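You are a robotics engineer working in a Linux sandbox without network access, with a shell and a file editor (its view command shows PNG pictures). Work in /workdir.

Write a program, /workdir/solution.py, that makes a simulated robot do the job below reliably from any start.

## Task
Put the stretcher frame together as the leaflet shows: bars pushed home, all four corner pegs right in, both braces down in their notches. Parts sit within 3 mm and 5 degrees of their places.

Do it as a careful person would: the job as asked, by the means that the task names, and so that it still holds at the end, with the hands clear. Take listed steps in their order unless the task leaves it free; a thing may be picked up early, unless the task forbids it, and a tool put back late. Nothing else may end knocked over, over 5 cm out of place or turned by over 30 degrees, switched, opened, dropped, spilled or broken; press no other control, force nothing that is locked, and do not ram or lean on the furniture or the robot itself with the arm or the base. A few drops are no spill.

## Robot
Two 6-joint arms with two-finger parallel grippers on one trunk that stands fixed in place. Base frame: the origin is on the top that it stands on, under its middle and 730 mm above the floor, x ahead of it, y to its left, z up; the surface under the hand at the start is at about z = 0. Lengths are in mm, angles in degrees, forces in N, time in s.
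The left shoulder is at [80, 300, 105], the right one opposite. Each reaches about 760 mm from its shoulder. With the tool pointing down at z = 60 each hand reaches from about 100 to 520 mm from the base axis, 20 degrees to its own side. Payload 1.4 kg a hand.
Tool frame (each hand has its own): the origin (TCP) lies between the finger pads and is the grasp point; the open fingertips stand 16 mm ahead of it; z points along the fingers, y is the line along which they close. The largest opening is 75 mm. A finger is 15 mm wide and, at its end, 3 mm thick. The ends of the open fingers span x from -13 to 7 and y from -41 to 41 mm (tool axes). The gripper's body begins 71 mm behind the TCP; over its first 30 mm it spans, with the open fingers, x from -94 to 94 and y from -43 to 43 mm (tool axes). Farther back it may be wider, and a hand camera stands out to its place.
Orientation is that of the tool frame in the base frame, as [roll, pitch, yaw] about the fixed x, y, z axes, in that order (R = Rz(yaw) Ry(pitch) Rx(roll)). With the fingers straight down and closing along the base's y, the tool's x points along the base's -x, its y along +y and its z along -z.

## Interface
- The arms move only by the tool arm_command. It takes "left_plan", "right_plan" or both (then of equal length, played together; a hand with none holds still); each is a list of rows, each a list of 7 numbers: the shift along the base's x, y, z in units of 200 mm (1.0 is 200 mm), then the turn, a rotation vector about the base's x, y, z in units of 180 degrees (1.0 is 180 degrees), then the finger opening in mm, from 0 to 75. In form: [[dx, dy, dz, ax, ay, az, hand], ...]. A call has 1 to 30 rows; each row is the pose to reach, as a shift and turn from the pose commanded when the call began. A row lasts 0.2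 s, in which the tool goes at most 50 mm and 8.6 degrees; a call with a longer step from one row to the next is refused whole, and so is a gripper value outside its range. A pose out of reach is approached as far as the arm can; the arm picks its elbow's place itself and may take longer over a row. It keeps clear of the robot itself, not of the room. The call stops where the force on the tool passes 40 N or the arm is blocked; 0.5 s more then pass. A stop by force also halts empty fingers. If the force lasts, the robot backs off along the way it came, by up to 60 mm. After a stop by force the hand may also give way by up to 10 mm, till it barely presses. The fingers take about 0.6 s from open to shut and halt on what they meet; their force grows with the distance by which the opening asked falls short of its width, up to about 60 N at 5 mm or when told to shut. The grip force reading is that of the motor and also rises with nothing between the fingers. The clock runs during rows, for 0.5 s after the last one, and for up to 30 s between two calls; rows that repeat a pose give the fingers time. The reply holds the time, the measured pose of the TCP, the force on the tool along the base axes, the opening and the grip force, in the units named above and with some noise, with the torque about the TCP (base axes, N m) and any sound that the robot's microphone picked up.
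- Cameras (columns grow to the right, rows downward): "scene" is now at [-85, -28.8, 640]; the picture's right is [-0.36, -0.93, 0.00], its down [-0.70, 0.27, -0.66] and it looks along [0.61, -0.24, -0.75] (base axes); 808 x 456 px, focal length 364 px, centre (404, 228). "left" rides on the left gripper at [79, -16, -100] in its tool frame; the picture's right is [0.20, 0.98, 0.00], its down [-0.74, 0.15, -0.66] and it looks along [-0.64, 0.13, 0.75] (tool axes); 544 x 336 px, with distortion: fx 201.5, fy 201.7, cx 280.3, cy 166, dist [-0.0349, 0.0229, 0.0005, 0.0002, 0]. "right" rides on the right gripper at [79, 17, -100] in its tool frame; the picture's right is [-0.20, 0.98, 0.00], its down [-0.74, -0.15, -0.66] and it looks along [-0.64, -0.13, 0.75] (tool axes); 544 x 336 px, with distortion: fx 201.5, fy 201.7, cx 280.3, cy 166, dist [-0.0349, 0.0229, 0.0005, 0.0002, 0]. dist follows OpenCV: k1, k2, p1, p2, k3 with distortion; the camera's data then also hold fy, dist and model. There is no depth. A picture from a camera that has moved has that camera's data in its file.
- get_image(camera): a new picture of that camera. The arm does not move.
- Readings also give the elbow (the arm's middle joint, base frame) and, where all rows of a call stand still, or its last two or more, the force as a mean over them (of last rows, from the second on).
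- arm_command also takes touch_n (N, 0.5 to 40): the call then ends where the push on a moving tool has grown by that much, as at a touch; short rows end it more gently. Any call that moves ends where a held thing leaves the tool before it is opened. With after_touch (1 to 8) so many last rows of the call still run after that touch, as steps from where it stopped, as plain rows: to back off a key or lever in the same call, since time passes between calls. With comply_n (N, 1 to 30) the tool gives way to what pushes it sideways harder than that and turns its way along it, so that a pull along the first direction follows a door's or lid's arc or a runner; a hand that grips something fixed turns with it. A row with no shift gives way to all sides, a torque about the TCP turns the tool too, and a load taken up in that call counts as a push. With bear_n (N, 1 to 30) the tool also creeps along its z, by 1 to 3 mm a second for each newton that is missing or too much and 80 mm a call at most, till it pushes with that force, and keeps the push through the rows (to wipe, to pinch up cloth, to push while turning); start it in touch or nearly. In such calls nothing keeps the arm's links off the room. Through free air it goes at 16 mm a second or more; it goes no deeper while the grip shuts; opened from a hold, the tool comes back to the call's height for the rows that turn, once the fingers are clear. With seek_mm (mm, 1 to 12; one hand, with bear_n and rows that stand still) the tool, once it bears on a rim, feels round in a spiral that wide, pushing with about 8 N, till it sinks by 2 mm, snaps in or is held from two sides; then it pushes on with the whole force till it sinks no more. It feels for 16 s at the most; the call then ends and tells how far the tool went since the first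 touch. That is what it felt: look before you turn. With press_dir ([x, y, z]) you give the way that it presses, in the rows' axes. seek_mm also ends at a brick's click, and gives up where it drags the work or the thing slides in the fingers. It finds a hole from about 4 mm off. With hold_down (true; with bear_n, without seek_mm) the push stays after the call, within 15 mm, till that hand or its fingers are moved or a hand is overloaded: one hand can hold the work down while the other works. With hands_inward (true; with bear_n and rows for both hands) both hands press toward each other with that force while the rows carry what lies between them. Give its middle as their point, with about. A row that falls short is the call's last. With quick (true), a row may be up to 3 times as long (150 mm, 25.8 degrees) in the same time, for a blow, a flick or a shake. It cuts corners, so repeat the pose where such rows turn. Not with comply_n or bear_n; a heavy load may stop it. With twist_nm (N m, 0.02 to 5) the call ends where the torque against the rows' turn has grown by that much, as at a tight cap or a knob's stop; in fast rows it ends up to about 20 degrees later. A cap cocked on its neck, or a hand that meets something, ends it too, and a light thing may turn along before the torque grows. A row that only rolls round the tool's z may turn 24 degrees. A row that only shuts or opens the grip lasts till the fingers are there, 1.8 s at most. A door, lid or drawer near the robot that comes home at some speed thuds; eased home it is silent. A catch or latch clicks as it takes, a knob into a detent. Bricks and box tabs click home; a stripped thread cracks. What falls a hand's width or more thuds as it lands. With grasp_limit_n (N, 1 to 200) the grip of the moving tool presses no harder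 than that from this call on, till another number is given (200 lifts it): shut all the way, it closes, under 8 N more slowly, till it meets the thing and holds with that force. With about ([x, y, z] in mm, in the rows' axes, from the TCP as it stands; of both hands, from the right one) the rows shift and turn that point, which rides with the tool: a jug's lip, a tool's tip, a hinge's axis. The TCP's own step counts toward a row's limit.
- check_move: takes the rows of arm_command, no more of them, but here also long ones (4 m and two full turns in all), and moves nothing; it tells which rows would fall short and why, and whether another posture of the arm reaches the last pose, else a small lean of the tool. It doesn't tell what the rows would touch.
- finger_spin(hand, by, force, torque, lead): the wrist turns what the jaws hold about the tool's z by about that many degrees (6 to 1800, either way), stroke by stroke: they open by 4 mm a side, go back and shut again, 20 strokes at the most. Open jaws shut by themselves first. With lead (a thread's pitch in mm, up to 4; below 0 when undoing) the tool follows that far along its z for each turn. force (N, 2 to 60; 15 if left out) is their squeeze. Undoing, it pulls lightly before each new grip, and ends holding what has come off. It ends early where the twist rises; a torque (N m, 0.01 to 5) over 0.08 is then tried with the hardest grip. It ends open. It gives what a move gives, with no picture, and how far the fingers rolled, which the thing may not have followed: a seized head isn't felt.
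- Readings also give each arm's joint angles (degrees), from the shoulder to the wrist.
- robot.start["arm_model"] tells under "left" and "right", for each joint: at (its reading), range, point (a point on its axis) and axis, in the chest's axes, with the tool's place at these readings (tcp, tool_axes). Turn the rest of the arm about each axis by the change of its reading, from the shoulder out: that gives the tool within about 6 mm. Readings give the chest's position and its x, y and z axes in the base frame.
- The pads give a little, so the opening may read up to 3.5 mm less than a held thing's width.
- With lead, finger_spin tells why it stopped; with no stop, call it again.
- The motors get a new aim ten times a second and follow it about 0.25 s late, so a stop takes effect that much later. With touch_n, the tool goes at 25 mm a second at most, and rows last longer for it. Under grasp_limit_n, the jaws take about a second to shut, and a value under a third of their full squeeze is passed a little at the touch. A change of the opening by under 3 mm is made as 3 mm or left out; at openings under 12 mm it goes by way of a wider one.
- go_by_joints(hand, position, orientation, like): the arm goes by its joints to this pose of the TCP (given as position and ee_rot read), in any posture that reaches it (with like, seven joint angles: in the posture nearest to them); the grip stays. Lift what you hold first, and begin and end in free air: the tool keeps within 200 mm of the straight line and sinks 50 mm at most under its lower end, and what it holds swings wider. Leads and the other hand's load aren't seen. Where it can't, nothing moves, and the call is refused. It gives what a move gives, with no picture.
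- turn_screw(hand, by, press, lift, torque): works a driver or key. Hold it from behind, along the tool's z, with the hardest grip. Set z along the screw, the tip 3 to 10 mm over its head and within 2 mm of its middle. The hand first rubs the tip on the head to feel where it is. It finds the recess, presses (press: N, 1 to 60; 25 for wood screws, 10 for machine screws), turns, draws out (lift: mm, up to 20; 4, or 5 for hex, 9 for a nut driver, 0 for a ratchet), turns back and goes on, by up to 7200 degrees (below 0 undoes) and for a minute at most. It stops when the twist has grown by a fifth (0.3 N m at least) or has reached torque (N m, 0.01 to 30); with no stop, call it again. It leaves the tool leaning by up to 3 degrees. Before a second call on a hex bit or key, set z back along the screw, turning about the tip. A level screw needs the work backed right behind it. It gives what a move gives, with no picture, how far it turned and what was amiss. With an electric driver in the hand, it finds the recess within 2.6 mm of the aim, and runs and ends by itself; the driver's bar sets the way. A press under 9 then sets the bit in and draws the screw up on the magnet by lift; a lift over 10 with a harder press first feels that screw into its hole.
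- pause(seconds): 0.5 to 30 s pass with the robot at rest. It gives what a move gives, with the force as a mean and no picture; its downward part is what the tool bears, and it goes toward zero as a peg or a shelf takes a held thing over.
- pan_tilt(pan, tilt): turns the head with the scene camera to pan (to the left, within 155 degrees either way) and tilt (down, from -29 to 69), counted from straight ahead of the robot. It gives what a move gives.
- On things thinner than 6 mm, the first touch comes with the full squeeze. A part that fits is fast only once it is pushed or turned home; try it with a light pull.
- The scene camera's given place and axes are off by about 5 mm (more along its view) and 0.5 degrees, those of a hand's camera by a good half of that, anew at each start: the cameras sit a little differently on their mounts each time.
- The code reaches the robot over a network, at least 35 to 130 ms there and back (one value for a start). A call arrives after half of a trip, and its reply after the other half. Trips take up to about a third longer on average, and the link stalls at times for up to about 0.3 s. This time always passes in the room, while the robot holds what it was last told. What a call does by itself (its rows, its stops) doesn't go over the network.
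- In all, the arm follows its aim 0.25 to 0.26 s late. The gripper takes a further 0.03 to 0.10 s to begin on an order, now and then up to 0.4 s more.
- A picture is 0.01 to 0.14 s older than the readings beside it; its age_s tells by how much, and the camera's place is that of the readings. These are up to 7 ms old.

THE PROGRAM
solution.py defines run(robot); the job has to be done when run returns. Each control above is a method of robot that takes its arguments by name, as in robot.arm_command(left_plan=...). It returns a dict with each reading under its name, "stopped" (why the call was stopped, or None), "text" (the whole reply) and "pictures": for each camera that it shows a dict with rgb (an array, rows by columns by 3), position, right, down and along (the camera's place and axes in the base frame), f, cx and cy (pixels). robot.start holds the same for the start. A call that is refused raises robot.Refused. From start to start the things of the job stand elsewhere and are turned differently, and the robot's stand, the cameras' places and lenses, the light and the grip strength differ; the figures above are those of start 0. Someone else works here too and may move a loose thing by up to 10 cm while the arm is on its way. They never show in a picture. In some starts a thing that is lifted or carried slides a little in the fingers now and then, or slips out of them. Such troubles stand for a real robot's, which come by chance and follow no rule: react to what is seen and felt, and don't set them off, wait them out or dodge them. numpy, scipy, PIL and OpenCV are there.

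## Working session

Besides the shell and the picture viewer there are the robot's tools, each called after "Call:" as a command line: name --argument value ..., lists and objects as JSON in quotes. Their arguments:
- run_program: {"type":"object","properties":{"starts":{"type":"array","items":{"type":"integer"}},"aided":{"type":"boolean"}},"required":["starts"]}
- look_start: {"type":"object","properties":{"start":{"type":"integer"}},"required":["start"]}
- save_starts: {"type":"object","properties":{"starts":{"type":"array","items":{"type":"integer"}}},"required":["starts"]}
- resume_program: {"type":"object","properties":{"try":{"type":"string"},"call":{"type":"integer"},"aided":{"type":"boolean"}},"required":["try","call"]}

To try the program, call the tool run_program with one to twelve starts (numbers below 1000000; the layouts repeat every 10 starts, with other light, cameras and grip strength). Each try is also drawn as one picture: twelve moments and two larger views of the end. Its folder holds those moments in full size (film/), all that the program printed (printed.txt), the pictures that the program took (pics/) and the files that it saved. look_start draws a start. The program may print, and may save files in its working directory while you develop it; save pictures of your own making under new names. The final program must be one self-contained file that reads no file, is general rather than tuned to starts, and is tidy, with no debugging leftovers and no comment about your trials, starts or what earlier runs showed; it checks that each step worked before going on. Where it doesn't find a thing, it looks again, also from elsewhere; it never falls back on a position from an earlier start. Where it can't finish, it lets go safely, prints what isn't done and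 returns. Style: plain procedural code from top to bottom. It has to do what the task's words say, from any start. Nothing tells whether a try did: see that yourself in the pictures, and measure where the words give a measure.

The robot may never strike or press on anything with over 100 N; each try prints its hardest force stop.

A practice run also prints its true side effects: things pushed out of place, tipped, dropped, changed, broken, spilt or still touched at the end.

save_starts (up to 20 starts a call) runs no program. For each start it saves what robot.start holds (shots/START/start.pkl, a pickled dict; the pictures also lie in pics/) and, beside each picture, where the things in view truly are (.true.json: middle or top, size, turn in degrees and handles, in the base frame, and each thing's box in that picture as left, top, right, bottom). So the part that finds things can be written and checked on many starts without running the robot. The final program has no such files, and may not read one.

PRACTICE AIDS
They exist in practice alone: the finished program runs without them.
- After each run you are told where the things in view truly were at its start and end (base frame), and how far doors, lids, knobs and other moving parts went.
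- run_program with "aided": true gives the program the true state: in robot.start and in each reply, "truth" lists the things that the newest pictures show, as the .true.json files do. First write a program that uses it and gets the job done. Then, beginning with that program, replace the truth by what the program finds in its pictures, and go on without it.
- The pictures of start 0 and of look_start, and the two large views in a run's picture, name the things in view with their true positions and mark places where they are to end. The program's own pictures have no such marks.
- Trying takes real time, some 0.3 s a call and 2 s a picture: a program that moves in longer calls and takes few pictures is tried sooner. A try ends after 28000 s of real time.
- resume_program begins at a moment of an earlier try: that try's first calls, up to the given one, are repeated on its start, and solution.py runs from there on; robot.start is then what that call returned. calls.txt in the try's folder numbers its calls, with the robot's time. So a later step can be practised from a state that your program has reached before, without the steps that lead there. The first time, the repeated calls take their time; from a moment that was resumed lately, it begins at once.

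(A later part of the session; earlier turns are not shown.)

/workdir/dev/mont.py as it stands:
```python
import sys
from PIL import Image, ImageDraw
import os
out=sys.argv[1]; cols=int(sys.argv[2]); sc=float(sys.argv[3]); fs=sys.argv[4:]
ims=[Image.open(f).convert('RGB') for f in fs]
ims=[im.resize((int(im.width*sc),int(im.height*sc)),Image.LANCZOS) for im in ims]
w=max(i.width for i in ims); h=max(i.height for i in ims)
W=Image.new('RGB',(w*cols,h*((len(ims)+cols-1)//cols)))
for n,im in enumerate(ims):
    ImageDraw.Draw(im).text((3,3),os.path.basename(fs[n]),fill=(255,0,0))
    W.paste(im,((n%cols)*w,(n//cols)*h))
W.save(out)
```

```bash
cd /workdir; R=runs/020_start31; cat $R/looks.txt | cut -c1-200 | head -75; python3 dev/mont.py tmp/m.png 2 0.85 $R/ov/0529.jpg $R/ov/0549.jpg $R/ov/0551.jpg $R/ov/0556.jpg $R/ov/0560.jpg $R/ov/0566.jpg
```

```text
[430] STEP the short brace isn't down
  [432] look [ 0.8 -0.2 -0.5  0.  -0.  -0.1] bd:71/1.0 B:96/1.0 A:179/1.0 S0:145/1.0 S1:99/1.0 sb:148/0.9 p1:20/1.0 p2:36/1.0
  [434] look [-0.5 -0.1  0.4  0.   0.  -0. ] bd:41/1.0 B:41/1.0 A:116/1.0 S0:107/1.0 lb:115/0.7 S1:115/1.0 sb:111/1.0 p0:15/1.0 p1:17/1.0 p2:36/1.0 p3:35/1.0
[434] frame A [ 256.2 -318.4  -91. ] S0 [0.42, -0.34, -0.16] S1 [-0.37, -0.75, -0.16] B [1.03, 0.07, -0.33]
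[434] gaps [-0.1  0.3  0.6  0.1] [ 0.6  0.3 -0.2 -0.3] 1.0
  [436] look [ 3.3 -1.  -0.5  0.1 -0.6  0. ] bd:62/1.0 B:53/1.0 S1:157/1.0 sb:195/1.0 p0:29/1.0
  [443] look [-0.6 -0.2 -0.3  0.1  0.2 -0.1] bd:60/1.0 B:37/1.0 S1:115/1.0 sb:116/1.0 p0:30/1.0
  [445] look [ 0.8 -0.5  0.2 -0.1 -0.1  0.1] bd:59/1.0 B:36/1.0 S1:105/1.0 sb:160/0.9 p0:31/1.0
  [447] look [ 0.1  0.4 -0.   0.1  0.  -0. ] bd:55/1.0 B:31/1.0 S1:94/1.0 sb:103/1.0 p0:32/1.0
  [449] look [ 0.2  0.2  0.1 -0.   0.   0. ] bd:61/1.0 B:31/1.0 S1:95/1.0 sb:66/1.0 p0:33/1.0
  [451] look [-0.2 -0.4 -0.6 -0.  -0.  -0.1] bd:68/1.0 B:58/1.0 S1:157/1.0 sb:66/1.0 p0:30/1.0
  [454] look [ 0.  -0.3 -0.4 -0.   0.1 -0.2] B:43/1.0 A:171/1.0 S0:148/1.0 lb:64/0.8 S1:149/1.0 sb:45/1.0 p1:20/1.0 p2:41/1.0
  [456] look [ 0.6 -0.3  0.4 -0.1 -0.1 -0.1] B:38/1.0 A:169/1.0 S0:162/1.0 lb:38/1.0 S1:141/1.0 sb:44/1.0 p1:21/1.0 p2:28/1.0
  [459] look [ 0.  -0.6 -0.1 -0.2  0.2  0. ] B:37/1.0 A:169/1.0 S0:161/1.0 lb:40/1.0 S1:145/1.0 sb:45/0.9 p1:21/1.0 p2:25/1.0
[459] hover -1 [ 0.5 -0.3  0.6  0.5  0.6 -0.1]
  [461] look [-0.1  0.3 -0.1  0.1  0.1 -0.1] B:35/1.0 A:251/1.0 S0:167/1.0 lb:21/1.0 S1:143/1.0 sb:43/1.0 p1:20/1.0 p2:23/1.0
[461] short brace [0.7 1.6 8.4 0.7 0.5 9.9] 8.0(5)
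  [463] look [ 1.4 -0.6  0.   0.  -0.3 -0.1] bd:26/1.0 B:29/0.9 A:152/0.9 S0:176/1.0 S1:123/1.0 sb:46/1.0 p1:29/1.0 p2:41/1.0
  [465] look [ 0.2 -0.  -0.2  0.1  0.  -0. ] bd:26/1.0 B:33/0.9 A:152/1.0 S0:177/1.0 S1:124/1.0 sb:48/1.0 p1:29/1.0 p2:41/1.0
[465] hover 1 [ 1.   0.3  0.6  1.  -0.1 -0.2]
  [470] look [-0.4 -0.5  0.1  0.   0.2  0. ] bd:13/1.0 B:24/1.0 A:169/1.0 S0:168/1.0 S1:145/1.0 sb:68/0.9 p1:24/1.0 p2:30/1.0
[470] short brace [0.4 0.2 0.2 0.4 0.4 0.9] 5.5(7) 0.8(-1) -0.3(5)
  [476] look [ 0.2 -0.5 -0.7 -0.1  0.1 -0. ] bd:13/1.0 B:25/1.0 A:266/0.9 S0:165/1.0 S1:144/1.0 sb:70/0.8 p1:24/1.0 p2:28/1.0
  [482] look [-0.   0.2  0.2  0.  -0.   0.1] bd:13/1.0 B:31/1.0 A:260/1.0 S0:165/1.0 S1:142/1.0 sb:69/0.9 p1:24/1.0 p2:28/1.0
  [488] look [ 0.  -0.1  0.  -0.1 -0.   0.1] bd:12/1.0 B:31/1.0 A:243/0.9 S0:165/1.0 S1:142/1.0 sb:68/0.9 p1:24/1.0 p2:27/1.0
  [494] look [ 0.4 -0.2  0.3  0.  -0.   0. ] bd:13/1.0 B:26/1.0 A:238/0.9 S0:167/1.0 S1:142/1.0 sb:76/1.0 p1:24/1.0 p2:27/0.9
[494] along [-1.3 -0.5 -0.9 -1.3  0.7  3.7]
  [499] look [ 0.2 -1.2 -0.4  0.   0.  -0.1] bd:53/1.0 B:35/1.0 A:195/1.0 S0:104/1.0 lb:116/0.7 S1:105/1.0 sb:65/0.8 p0:15/1.0 p1:17/1.0 p2:35/1.0 p3:36/1.0
  [501] look [ 0.2 -1.   0.   0.   0.  -0. ] bd:69/1.0 B:88/1.0 A:136/1.0 S0:144/1.0 S1:91/1.0 sb:57/0.9 p1:20/1.0 p2:36/1.0
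[501] frame A [ 256.  -318.2  -91.4] S0 [0.25, -0.07, -0.17] S1 [0.1, -1.02, 0.1] B [1.18, -0.08, -0.18] sb [-0.16, -0.74, -0.29]
[501] front [-0.4 -0.2 -0.1 -0.4 -0.1  0.6] lap -0.44
  [503] look [ 0.8 -1.5  0.1  0.   0.7 -0. ] bd:55/1.0 B:96/0.8 A:118/0.9 S0:66/1.0 S1:60/0.9 sb:111/0.9 p1:15/1.0 p2:15/0.8 p3:38/1.0
[503] frame A [ 255.6 -318.3  -91.3] S0 [0.76, -0.14, -0.12] S1 [0.5, -0.91, 0.05] B [1.18, 0.67, -0.23] sb [0.51, -0.62, -0.31]
[503] side [-0.2 -0.1  0.2 -0.2  0.  -0.2] lap -0.22
[503] STEP the long brace isn't down
  [505] look [-0.3 -0.3 -0.4  0.1  0.   0. ] bd:51/1.0 B:35/1.0 A:141/1.0 S0:105/1.0 lb:117/0.7 S1:106/1.0 sb:66/0.7 p0:15/1.0 p1:17/1.0 p2:35/1.0 p3:36/1.0
  [507] look [ 0.1 -0.7  0.   0.1 -0.  -0. ] bd:68/1.0 B:87/1.0 A:99/1.0 S0:145/1.0 S1:91/1.0 sb:58/0.9 p1:20/1.0 p2:36/1.0
[507] frame A [ 255.9 -318.3  -91.3] S0 [0.32, -0.01, -0.11] S1 [0.23, -1.08, 0.09] B [1.0, 0.29, -0.18] sb [0.35, -0.75, -0.38]
[507] gaps [ 0.2  0.8  1.3 -0. ] [ 0.6  0.3  0.4 -0.3] 1.0
  [509] look [ 0.5 -0.5  0.2 -0.4  0.2  0.1] bd:58/1.0 B:37/1.0 A:91/1.0 S1:226/1.0 p0:41/1.0 p2:36/1.0
  [511] look [ 0.4  0.6 -0.2  0.  -0.1  0.1] bd:60/1.0 B:32/1.0 A:107/1.0 S1:274/0.8 p0:43/1.0 p2:31/1.0
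  [513] look [-0.1 -0.6 -0.1 -0.1 -0.   0.1] bd:60/1.0 B:27/1.0 A:111/1.0 S1:286/0.8 p0:24/1.0 p2:34/1.0
  [520] look [ 0.2 -0.5 -0.3 -0.  -0.1 -0. ] bd:59/1.0 B:24/1.0 A:111/1.0 S1:293/0.8 p0:14/1.0 p2:34/1.0
  [525] look [ 0.3 -0.3 -0.4  0.2  0.1  0. ] bd:66/1.0 B:85/1.0 A:102/1.0 S0:148/1.0 S1:94/1.0 sb:57/1.0 p1:19/1.0 p2:36/1.0
  [527] look [-0.6 -1.1  0.5 -0.   0.1 -0. ] bd:48/1.0 B:39/1.0 A:89/1.0 S0:106/1.0 lb:117/0.7 S1:107/1.0 sb:68/0.8 p0:15/1.0 p1:17/1.0 p2:36/1.0 p3:35/1.0
[527] frame A [ 255.8 -318.   -91.3] S0 [0.5, -0.22, -0.22] S1 [0.42, -0.64, -0.21] B [1.09, 0.55, -0.18] sb [0.62, -1.02, -0.34]
[527] gaps [0.2 0.4 0.3 0. ] [ 0.7  0.4  0.6 -0.3] 1.1
  [529] look [ 0.7 -1.9 -0.2 -0.1  0.1 -0.3] bd:54/1.0 B:96/0.8 A:120/1.0 S0:50/1.0 S1:60/1.0 sb:111/1.0 p1:15/1.0 p2:15/1.0 p3:37/1.0
[529] frame A [ 255.6 -318.2  -91.3] S0 [0.61, -0.13, -0.14] S1 [0.68, -0.36, -0.2] B [0.95, 1.03, -0.18] sb [0.69, -0.83, -0.28]
[529] lap [-0.  -0.3 -0.  -0.  -0.4 -0.1]
  [531] look [-0.1 -0.4  0.4  0.5 -0.3 -0.2] bd:56/1.0 B:94/0.9 A:19/1.0 S0:177/1.0 lb:172/1.0 sb:53/1.0 h:99/0.8 p1:21/1.0
  [534] look [-1.1 -1.   0.2 -0.  -0.   0. ] bd:61/1.0 B:95/1.0 S0:169/1.0 lb:163/1.0 sb:35/0.9 h:119/0.8 p1:15/1.0
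  [536] look [ 0.4 -0.1  0.1  0.  -0.   0. ] bd:60/1.0 B:94/1.0 S0:161/1.0 lb:133/1.0 sb:31/0.9 h:121/0.8 p1:22/1.0
  [538] look [-0.2 -0.2  0.   0.1 -0.  -0. ] bd:58/1.0 B:91/1.0 S0:156/1.0 lb:105/1.0 sb:24/0.9 h:124/0.8 p1:25/1.0
  [540] look [ 0.  -0.1 -0.1 -0.  -0.  -0. ] bd:58/1.0 B:97/1.0 S0:157/1.0 lb:59/1.0 sb:24/0.9 h:133/0.7 p1:25/1.0
  [542] look [ 1.   0.  -0.8  0.2 -0.2 -0.1] bd:58/1.0 B:100/0.9 A:21/1.0 S0:177/1.0 lb:102/1.0 sb:58/1.0 h:122/0.8 p1:22/1.0
  [545] look [ 0.9  0.5 -0.4 -0.1 -0.3  0.1] bd:64/1.0 B:151/0.8 A:144/1.0 S0:22/1.0 lb:115/1.0 sb:95/1.0
  [547] look [-0.7 -0.1  0.4 -0.1  0.1  0. ] bd:64/1.0 B:167/0.8 A:153/1.0 S0:36/0.9 lb:85/1.0 sb:103/1.0
  [549] look [ 0.2 -0.3  0.  -0.  -0.1  0. ] bd:65/1.0 B:167/1.0 A:154/1.0 S0:39/0.9 lb:118/1.0 sb:103/1.0
[549] hover -1 [-0.4  0.3  0.6 -0.4  0.4 -0.6]
  [551] look [-0.2  1.9 -0.6  0.4 -0.1  0.3] bd:66/1.0 B:168/1.0 A:158/1.0 S0:55/1.0 lb:84/1.0 sb:93/1.0
[551] long brace [-2.  -1.5 10.4 -2.   0.4  8.7] 9.2(6)
  [553] look [-0.7  0.1  0.  -0.2 -0.   0.1] bd:57/1.0 B:141/0.9 A:159/0.8 S0:54/1.0 lb:85/1.0 sb:84/1.0 p0:17/1.0
  [556] look [-0.3  0.1  0.1 -0.  -0.  -0. ] bd:56/1.0 B:143/0.9 A:161/1.0 S0:52/1.0 lb:117/1.0 sb:83/1.0 p0:14/1.0
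[556] hover 1 [-0.1  1.   0.  -0.1  0.7  1. ]
  [560] look [-0.2 -0.3 -0.1  0.  -0.1 -0.2] bd:55/1.0 B:148/1.0 A:161/1.0 S0:52/1.0 lb:84/1.0 sb:79/1.0
[560] long brace [0.7 2.2 8.4 0.7 0.3 8.4] 6.4(1) 7.2(4)
  [562] look [ 0.5 -0.2  0.1 -0.  -0.3  0. ] bd:66/1.0 B:163/1.0 A:153/0.9 S0:35/0.9 lb:117/1.0 sb:101/1.0
  [564] look [-0.7  0.1  0.1  0.   0.1  0.1] bd:62/1.0 B:165/1.0 A:147/1.0 S0:40/1.0 lb:118/1.0 sb:101/1.0
[564] hover -1 [-0.3  0.3  0.7 -0.3  0.4  1. ]
  [566] look [-0.5  0.9  0.1  0.1  0.1  0. ] bd:64/1.0 B:164/1.0 A:159/1.0 S0:49/0.9 lb:117/1.0 sb:97/1.0
[566] long brace [-0.4 -0.5 11.2 -0.4 -0.8 10.7] 9.7(7)
  [568] look [-0.   0.5 -0.3 -0.1 -0.   0.1] bd:56/1.0 B:139/1.0 A:160/1.0 S0:56/1.0 lb:117/1.0 sb:81/1.0 p0:20/1.0
  [575] look [-0.1  0.1  0.5 -0.  -0.1  0.1] bd:54/1.0 B:144/1.0 A:161/1.0 S0:54/1.0 lb:84/1.0 sb:81/1.0 p0:15/1.0
  [580] look [ 0.   0.3 -0.3  0.1  0.  -0.1] bd:55/1.0 B:144/1.0 A:159/1.0 S0:56/1.0 lb:116/1.0 sb:81/1.0 p0:14/1.0
```

View /workdir/tmp/m.png

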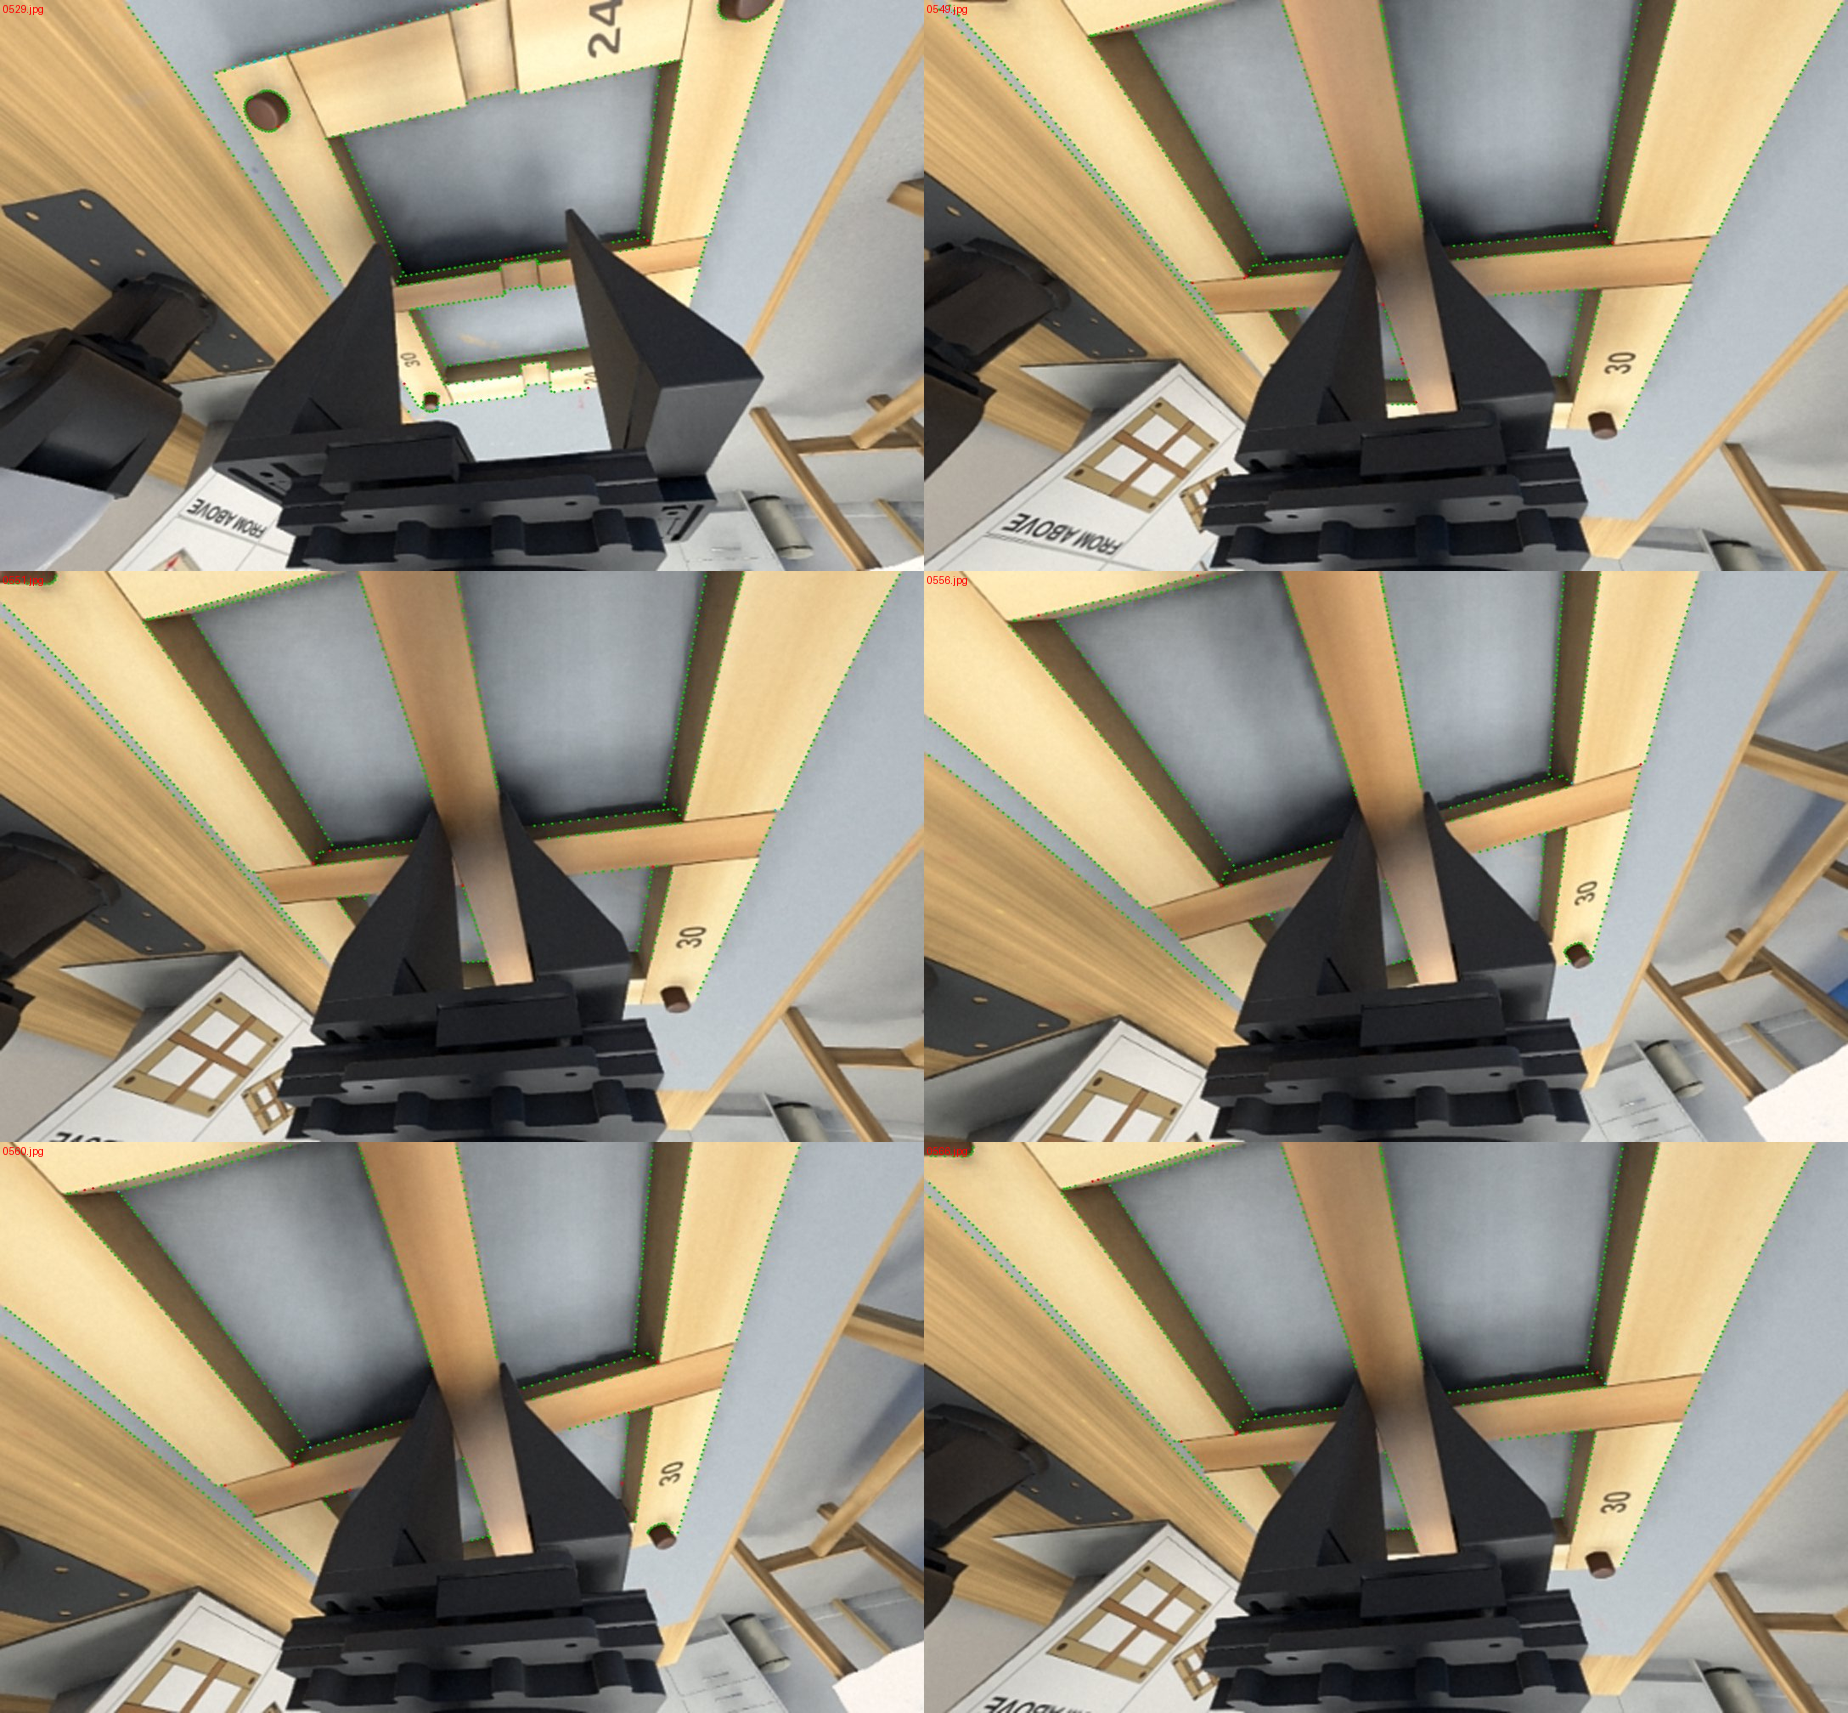

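```bash
cd /workdir && ls && wc -l src/*.py && cat mk mkr && cat src/70_job.py
```

```text
bak
dev
mk
mkr
pics
runs
shots
solution.py
src
start0
tmp
   70 src/10_geom.py
   81 src/20_models.py
  236 src/30_vision.py
   52 src/35_fingers.py
  248 src/40_arm.py
  106 src/45_search.py
  132 src/50_look.py
  236 src/60_hand.py
  385 src/70_job.py
  134 src/80_run.py
 1680 total
#!/bin/bash
cd /workdir; cat src/[0-9]*.py dev/dbg.py dev/$1.py > solution.py; python3 -m py_compile solution.py; rm -rf __pycache__
#!/bin/bash
# mkr driver run call
cd /workdir; cat src/[0-9]*.py dev/dbg.py dev/$1.py | sed "s#__CK__#/workdir/runs/$2/ck_$3.pkl#" > solution.py; python3 -m py_compile solution.py; rm -rf __pycache__


# ---------------------------------------------------------------- the frame as it stands
# The frame's axes are those of the first long bar: x along it, y toward the second one.

PEG_SOCKETS = (-75, -25, 25, 75)
TENON = 36  # how far a bar slides to get home


def bearing_of(arm, place):
    return np.degrees(np.arctan2(*(place - arm.points[0])[1::-1]))


def home_of(work, part):
    return work.first.pose @ part.home


def off_from(part, goal):
    """The part's pose in the goal's frame; it is the same end for end, so the nearer way round is taken."""
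    if part.pose[:3, 0] @ goal[:3, 0] < 0:
        part.pose = part.pose @ HALF_TURN
    return inverse(goal) @ part.pose


def off_home(work, part):
    return off_from(part, home_of(work, part))


def at_home(work, part, mm):
    off = off_home(work, part)
    return not part.lost and not part.held and norm(off[:3, 3]) < mm and norm(rotvec(off[:3, :3])) < 3


def peg_in(work, part, x):
    """The peg that stands in this hole of the part, or None."""
    return next((peg for peg in work.pegs if peg.seat and peg.seat[0] is part and peg.seat[1][0, 3] == x), None)


def pegged(work, bar, side):
    """Whether the corner of this long and this short bar has its peg right in."""
    peg = peg_in(work, bar, side.home[0, 3])
    return peg is not None and peg.seat[1][2, 3] == BAR_TOP


def joined(work, bar):
    return any(bar in corner and pegged(work, *corner) for corner in work.corners) or at_home(work, bar, 5)


def holes_of(work, bar, side):
    """The places of a corner's hole in the long bar and of that in the short bar's tenon, both at the height of the bars' top."""
    return place_of(bar.pose, (side.home[0, 3], 0, BAR_TOP)), place_of(side.pose, (bar.home[1, 3] - SHORT_HOLE, 0, BAR_TOP))


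def joint_gap(work, bar, side):
    """How far the tenon is out of the slot sideways, and how far its shoulder stands off."""
    top, tenon = holes_of(work, bar, side)
    return (tenon - top) @ work.first.pose[:3, :2] * np.sign((side.home[0, 3], SHORT_HOLE - bar.home[1, 3]))


def look_over(work, *needed):
    """Looks at the frame from two places above it."""
    for x in sorted((-50, 50), key=lambda x: norm(place_of(work.first.pose, (x, 0, 0)) - work.arm.read[:3, 3])):
        rise(work)
        work.arm.grip = 12.
        glide(work.arm, work.first.pose @ flat_pose(x, 45, 105, 90) @ pose(rotation=DOWN), 25)
        look(work, work.first, *needed)
    DEBUG_FRAME(work)


def look_along(work, *needed):
    """Looks along the line of the short bars' notches, between the open fingers."""
    arm = work.arm
    rise(work)
    arm.grip = 75.
    posts = [work.first.pose @ flat_pose(0, SHORT_HOLE, 95, yaw) @ pose((-80, -arm.mount[1, 3], 0), DOWN) for yaw in (0, 180)]
    glide(arm, max(posts, key=lambda post: reach_to(arm, post)), 25)
    look(work, *needed)
    DEBUG_FRAME(work)


# ---------------------------------------------------------------- the bars

def carry(work, part, goal, needed, best=-26):
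    """Takes a bar or brace to the pose on the board that `goal` gives."""
    tenons_in = part in work.bars[1:] and not part.held and any(overlap(part, bar) for bar in work.bars[:3] if bar is not part)
    way = take(work, part, goal(), best, 30)
    if tenons_in and part.pose[2, 3] < BOARD_TOP + 3:
        glide(work.arm, pose((TENON + 4) * work.first.pose[:3, 1]) @ true_pose(work.arm), 3, False)
    set_down(work, lambda: goal() @ way, needed)


def put_aside(work, part):
    """Lays a bar or brace across the board beside the frame, where there is room."""
    spots = [work.board.pose @ flat_pose(s * x, 0, BOARD_TOP, 90) for x in range(220, 411, 10) for s in (-1, 1)]
    others = [other for other in work.parts[1:] if other is not part and not other.lost]
    for margin in (30, 20, 8):
        for spot in sorted(spots, key=lambda spot: norm(spot[:3, 3] - part.pose[:3, 3])):
            if not any(overlap(replace(part, pose=spot), other, margin) for other in others) and plan_carry(work, part, spot, -26, 30):
                return carry(work, part, lambda: spot, [])
    raise Trouble(f"there is no room to put the {part.kind} aside")


def make_room(work, part, *places):
    """Puts aside what lies loose where the part has to go."""
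    for other in work.bars + work.braces:
        if other is not part and not joined(work, other) and any(overlap(replace(part, pose=place), other, 20) for place in places):
            if part.held:
                put_aside(work, part)
            put_aside(work, other)


def first_bar_spot(work):
    """Along the board's near edge, near enough for the arm to reach the second long bar's place."""
    foot = place_of(inverse(work.board.pose), work.arm.points[0])
    return work.board.pose @ flat_pose(0, np.clip(foot[1] - 215, 125, 154), BOARD_TOP, 180)


def first_bar_laid(work):
    off = off_from(work.first, first_bar_spot(work))
    in_place = abs(off[0, 3]) < 25 and abs(off[1, 3]) < 12 and abs(off[2, 3]) < 2 and abs(yaw_of(off)) < 5
    return not work.first.held and (in_place or any(joined(work, side) for side in work.sides))


def lay_first_bar(work):
    make_room(work, work.first, first_bar_spot(work))
    carry(work, work.first, lambda: first_bar_spot(work), [])


def push_side(work, bar, along, way, distance, opening):
    """Pushes a short bar toward the frame's middle (way 1) or away from it (-1)."""
    side = -way * np.sign(bar.home[0, 3])
    square = lambda: pose(place_of(bar.pose, (along, side * BAR_HALF, 0)), home_of(work, bar)[:3, :3] @ turn(Z, side * 90))
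    push(work, bar, square, distance, opening)
    unsettle(work.bars + work.braces, 1.5, .7)


def fit_short_bar(work, bar):
    """Lays the bar before its slot and slides it home by its notch; its far end is left a little wide, to meet the second long bar."""
    side = -np.sign(bar.home[0, 3])
    before_slot = lambda: home_of(work, bar) @ flat_pose(TENON + 6, side * 1.8, 0, side * .3)
    make_room(work, bar, home_of(work, bar), before_slot())
    for _ in range(6):
        off = off_home(work, bar)
        near, far = side * place_of(off, [(-SHORT_HOLE, 0, 0), (SHORT_HOLE, 0, 0)])[:, 1]
        lined_up = -.8 < near < 6 and abs(far - near) < 6 and -2 < off[0, 3] < TENON + 20 and abs(off[2, 3]) < 2
        if bar.held or not lined_up:
            carry(work, bar, before_slot, [work.first], -68)
            continue
        if off[0, 3] > 1.5:
            square = lambda: pose(place_of(bar.pose, (-NOTCH_HALF, 0, 0)), home_of(work, bar)[:3, :3] @ turn(Z, side * .3))
            push(work, bar, square, off[0, 3] + 2, 20, NOTCH_FLOOR + 3, 2.8)
            unsettle([work.first, bar], 1.5, .6)
        elif far < .5:
            push_side(work, bar, 55, -1, 3 - far, 20)
        elif near + far > 5:
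            push_side(work, bar, -30 if near > far else 30, 1, (near + far) / 2 - 1, 40)
        else:
            return
        look_over(work, bar)
    raise Trouble("a short bar doesn't go home in the first long bar")


def push_second_bar(work, distance):
    bar = work.second
    square = lambda: pose(place_of(bar.pose, (0, BAR_HALF, 0)), work.first.pose[:3, :3] @ turn(Z, 90))
    push(work, bar, square, distance)
    unsettle(work.bars + work.braces, 1.5, .5)


def fit_second_bar(work):
    """Lays the bar before both tenons and slides it onto them."""
    bar = work.second
    middle = lambda: np.mean([place_of(inverse(work.first.pose) @ side.pose, (SHORT_HOLE, 0, 0))[0] for side in work.sides])
    before_tenons = lambda: home_of(work, bar) @ pose((middle(), TENON + 5, 0))
    make_room(work, bar, home_of(work, bar), before_tenons())
    for _ in range(5):
        off = off_home(work, bar)
        lined_up = abs(off[0, 3] - middle()) < 4 and abs(yaw_of(off)) < 3 and -3 < off[1, 3] < TENON + 20 and abs(off[2, 3]) < 2
        if bar.held or not lined_up:
            carry(work, bar, before_tenons, work.sides)
        elif off[1, 3] > 2:
            push_second_bar(work, off[1, 3] + 4)
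            look_over(work, bar)
        else:
            return
    raise Trouble("the second long bar doesn't go home")


def close_joints(work, most_skew):
    """Pushes the bars together where a joint gapes, and the frame square."""
    for _ in range(5):
        wide, drawn = np.reshape([joint_gap(work, *corner) for corner in work.corners], (2, 2, 2)).T
        skew = off_home(work, work.second)[0, 3]
        DEBUG_NOTE("gaps", wide.ravel(), drawn.ravel(), round(skew, 1))
        if wide.max() > 1.2:
            near, far = wide[wide.max(1).argmax()]
            push_side(work, work.sides[wide.max(1).argmax()], np.clip(20 * (far - near), -30, 30), 1, max(near, far) + 2.5, 60)
        elif abs(skew) > most_skew:
            push_side(work, work.sides[int(skew > 0)], 58, 1, .8 * abs(skew) + 3, 20)
        elif drawn.max() > 1.2 or drawn.sum(1).max() > 1.5:
            push_second_bar(work, drawn.sum(1).max() + 4)
        else:
            return
        look_over(work)


# ---------------------------------------------------------------- the pegs

def upright(arm, place):
    """The tool's pose that holds the peg in it upright at this place, the hand facing away from the arm's foot."""
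    tool = inverse(arm.in_hand)
    return flat_pose(*place, bearing_of(arm, place) - np.degrees(np.arctan2(-tool[0, 1], tool[1, 1]))) @ tool


def take_peg(work, peg, hole):
    arm = work.arm
    for bend in ELBOW_BENDS:
        for tilt in range(15, 47, 3):
            at = lambda place: flat_pose(*place, bearing_of(arm, place)) @ grasp_pose(2, tilt, 2)
            if can_carry(arm, at(peg.pose[:3, 3]), at(hole), 36, bend):
                DEBUG_NOTE("peg tilt", tilt, bend)
                return pick_up(work, peg, inverse(peg.pose) @ at(peg.pose[:3, 3]))
    raise Trouble("a peg is out of reach")


def stand_peg(work, part, x, aside=lambda: 0):
    """Twists the peg in the hand into a hole of the part; `aside` gives how far the hole's depth lies off its mouth."""
    arm, peg, top = work.arm, work.arm.load, SIZES[part.kind][2]
    mouth = lambda: place_of(part.pose, (x, 0, top))
    aim = lambda mm: upright(arm, mouth() + mm * Z - PEG_TIP)
    tip = lambda: place_of(true_pose(arm) @ arm.in_hand, PEG_TIP) - mouth()
    entered = lambda: norm(tip()[:2]) < 6 and tip()[2] < -3.5
    if norm(tip()[:2]) > 6:
        bring(work, aim, [part])
    for _ in range(6):
        if not entered():
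            glide(arm, aim(5), 4)
            look(work, part)
            servo(work, lambda: aim(2.5), [part], (.6, .6, 1.2, 2, 2, 3), place_of(arm.in_hand, PEG_TIP))
            DEBUG_NOTE("hover", tip())
            sink(work, tip()[2] + 4.5)
            DEBUG_STROKE(tip()[2] + 19.3, arm.force)
        proud = work_in(arm, upright(arm, mouth() + aside() / 2), place_of(arm.in_hand, PEG_TIP), 9)
        DEBUG_NOTE("peg")
        if entered():
            break
    else:
        raise Trouble("a peg doesn't find its hole")
    let_go(work)
    peg.seat = (part, pose((x, 0, top + proud * (proud > 1.8))))
    unsettle(work.bars, 1, .4)
    rise(work)
    look(work, part, peg)
    proud = place_of(inverse(part.pose), peg.pose[:3, 3])[2] - top
    peg.seat = (part, pose((x, 0, top + proud * (proud > 1.8))))


def fit_peg(work, bar, side):
    if not work.arm.load:
        look_over(work)
        close_joints(work, 3)
        spare = [peg for peg in work.pegs if peg.seat and peg.seat[0] is work.holder]
        peg = peg_in(work, bar, side.home[0, 3]) or min(spare, key=lambda peg: norm(peg.pose[:2, 3] - work.arm.points[0, :2]), default=None)
        if peg is None:
            raise Trouble("no peg is left in the holder")
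        take_peg(work, peg, holes_of(work, bar, side)[0])
    stand_peg(work, bar, side.home[0, 3], lambda: np.diff(holes_of(work, bar, side), axis=0)[0])


# ---------------------------------------------------------------- the braces
# A brace goes in rolled, so that its low edge finds both notches and then pushes the frame into line with it.
# Its strokes are lists of: mm along, mm toward the low side, height of the low edge, roll, and the rows that the step lasts.

HOVER = (0, -2, 13, 9, 0)
ENTER = [HOVER, (0, -2, 5, 9, 8), (0, 2.5, 3.5, 9, 9), (0, 2, 1, 6, 5)]
SEEK_LAP = [ENTER[-1], (0, 0, 2.5, 6, 5), (3, 0, 2.2, 6, 7), (-3, 0, 1.8, 6, 14), (0, 0, 1, 6, 7), (0, 2, 1, 6, 4)]
SEAT = [ENTER[-1], (0, 3, -1, 0, 8), (0, 2, -1.5, 0, 3)]


def brace_goal(work, brace):
    """Where a brace has to go: on the line between its two notches, with its lap where the other brace crosses."""
    short = brace.kind == "short brace"
    a, b = (bar.pose[:3, 3] for bar in ((work.first, work.second) if short else work.sides))
    line = flat_pose(*(a + b)[:2] / 2, BOARD_TOP + BRACE_SEAT, np.degrees(np.arctan2(b[1] - a[1], b[0] - a[0])))
    crossing = place_of(inverse(line), [part.pose[:3, 3] for part in (work.sides if short else work.braces[:1])]).mean(0)
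    return line @ pose((crossing[0], 0, 0))


def brace_miss(work, brace):
    """How far each end of a brace is off its place: along, across and up."""
    ends = np.outer((-1, 1), (SIZES[brace.kind][0] / 2 - 18, 0, 0))
    return place_of(off_from(replace(brace), brace_goal(work, brace)), ends) - ends


def brace_down(work, brace):
    return not brace.held and not brace.lost and (np.abs(brace_miss(work, brace)) < (6, 2.2, 2.5)).all()


def rolled(goal, side, along, across, height, roll, *_):
    """A brace's pose that is so far off its goal, and rolled about its lower edge on this side."""
    edge = pose((0, side * BRACE_HALF, 0))
    return goal @ pose((along, side * across, height)) @ edge @ pose(rotation=turn(X, -side * roll)) @ inverse(edge)


def stroke(arm, goal, side, steps):
    """Takes the brace in the hand through these steps; gives how high its low edge then stands."""
    rows = np.vstack([np.linspace(a, b, b[-1] + 1)[1:] for a, b in zip(steps, steps[1:])])
    ease(arm, [rolled(goal, side, *row) @ inverse(arm.in_hand) for row in rows])
    DEBUG_STROKE(place_of(inverse(goal) @ true_pose(arm) @ arm.in_hand, (0, side * BRACE_HALF, 0))[2], arm.force)
    return place_of(inverse(goal) @ true_pose(arm) @ arm.in_hand, (0, side * BRACE_HALF, 0))[2]


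def sink_brace(work, brace, way, side):
    """One try at bringing the brace in the hand down into its notches."""
    arm = work.arm
    hover = lambda mm: lifted(rolled(brace_goal(work, brace) @ way, side, *HOVER), mm) @ inverse(arm.in_hand)
    glide(arm, hover(3), 4)
    look(work)
    servo(work, lambda: hover(0), [], (.9, .9, 1.2, 1, .6, .35), arm.in_hand[:3, 3])
    goal = brace_goal(work, brace) @ way
    DEBUG_NOTE("hover", side, (place_of(inverse(rolled(goal, side, *HOVER)) @ brace.pose, [(-110, 0, 0), (110, 0, 0)]) - [(-110, 0, 0), (110, 0, 0)]).ravel())
    high = stroke(arm, goal, side, ENTER)
    if 3 < high < 7.5:
        high = stroke(arm, goal, side, SEEK_LAP)
    if high < 5:
        stroke(arm, goal, side, SEAT)
    unsettle(work.bars + work.braces, 2.5, .7)
    look(work)
    DEBUG_NOTE(brace.kind, brace_miss(work, brace).ravel())
    return brace_miss(work, brace)[:, 2].mean() < 2


def leave_brace(work, brace):
    """Lets go of a brace in its notches, and looks how high it lies; the short one is first shifted till its lap is in line."""
    arm = work.arm
    if brace.kind == "short brace":
        off_from(laid := replace(brace), goal := brace_goal(work, brace))
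        way = inverse(laid.pose) @ brace.pose
        servo(work, lambda: lifted(brace_goal(work, brace) @ way, 3) @ inverse(arm.in_hand), [], (.35, 1.5, 1.5, 1.5, .6, .6), arm.in_hand[:3, 3])
        DEBUG_NOTE("along", brace_miss(work, brace).ravel())
    let_go(work)
    lay_flat(brace, BOARD_TOP + BRACE_SEAT)
    brace.spread = spread_about(brace.pose, spread_of(1.5, .8, 3, 1, 1.2, .4), brace)
    look_over(work, brace)
    DEBUG_NOTE("front", brace_miss(work, brace).ravel(), 'lap', brace_miss(work, work.braces[0])[0, 0].round(2))
    look_along(work, brace)
    DEBUG_NOTE("side", brace_miss(work, brace).ravel(), 'lap', brace_miss(work, work.braces[0])[0, 0].round(2))
    if brace_down(work, brace):
        lay_flat(brace, BOARD_TOP + BRACE_SEAT)


def line_up_lap(work):
    """Shifts the short brace along till its lap lies in line with the short bars' notches."""
    brace = work.braces[0]
    look_along(work, brace)
    for _ in range(3):
        DEBUG_NOTE("lap", brace_miss(work, brace).ravel())
        if abs(brace_miss(work, brace)[0, 0]) < .75:
            return
        take(work, brace, brace_goal(work, brace), -45, 10)
        leave_brace(work, brace)


def fit_brace(work, brace):
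    arm = work.arm
    if not brace.held:
        look_over(work)
        close_joints(work, 1.8)
        if brace.kind == "long brace":
            line_up_lap(work)
    way = take(work, brace, brace_goal(work, brace), -30 if brace.kind == "long brace" else -45, 40)
    hover = lambda side: rolled(brace_goal(work, brace) @ way, side, *HOVER) @ inverse(arm.in_hand)
    lap = (inverse(brace_goal(work, brace) @ way) @ work.braces[0].pose)[1, 3]
    sides = sorted((-1, 1), key=lambda side: (reach_to(arm, hover(side), bend=40) < 2, -side * lap))
    bring(work, lambda mm: hover(sides[0]), [])
    for side in sides + sides:
        if reach_to(arm, hover(side)) > 1 and sink_brace(work, brace, way, side):
            return leave_brace(work, brace)
    put_aside(work, brace)
    raise Trouble(f"the {brace.kind} doesn't go down")


def true_up(work):
    look_over(work)
    close_joints(work, 1.2)
```

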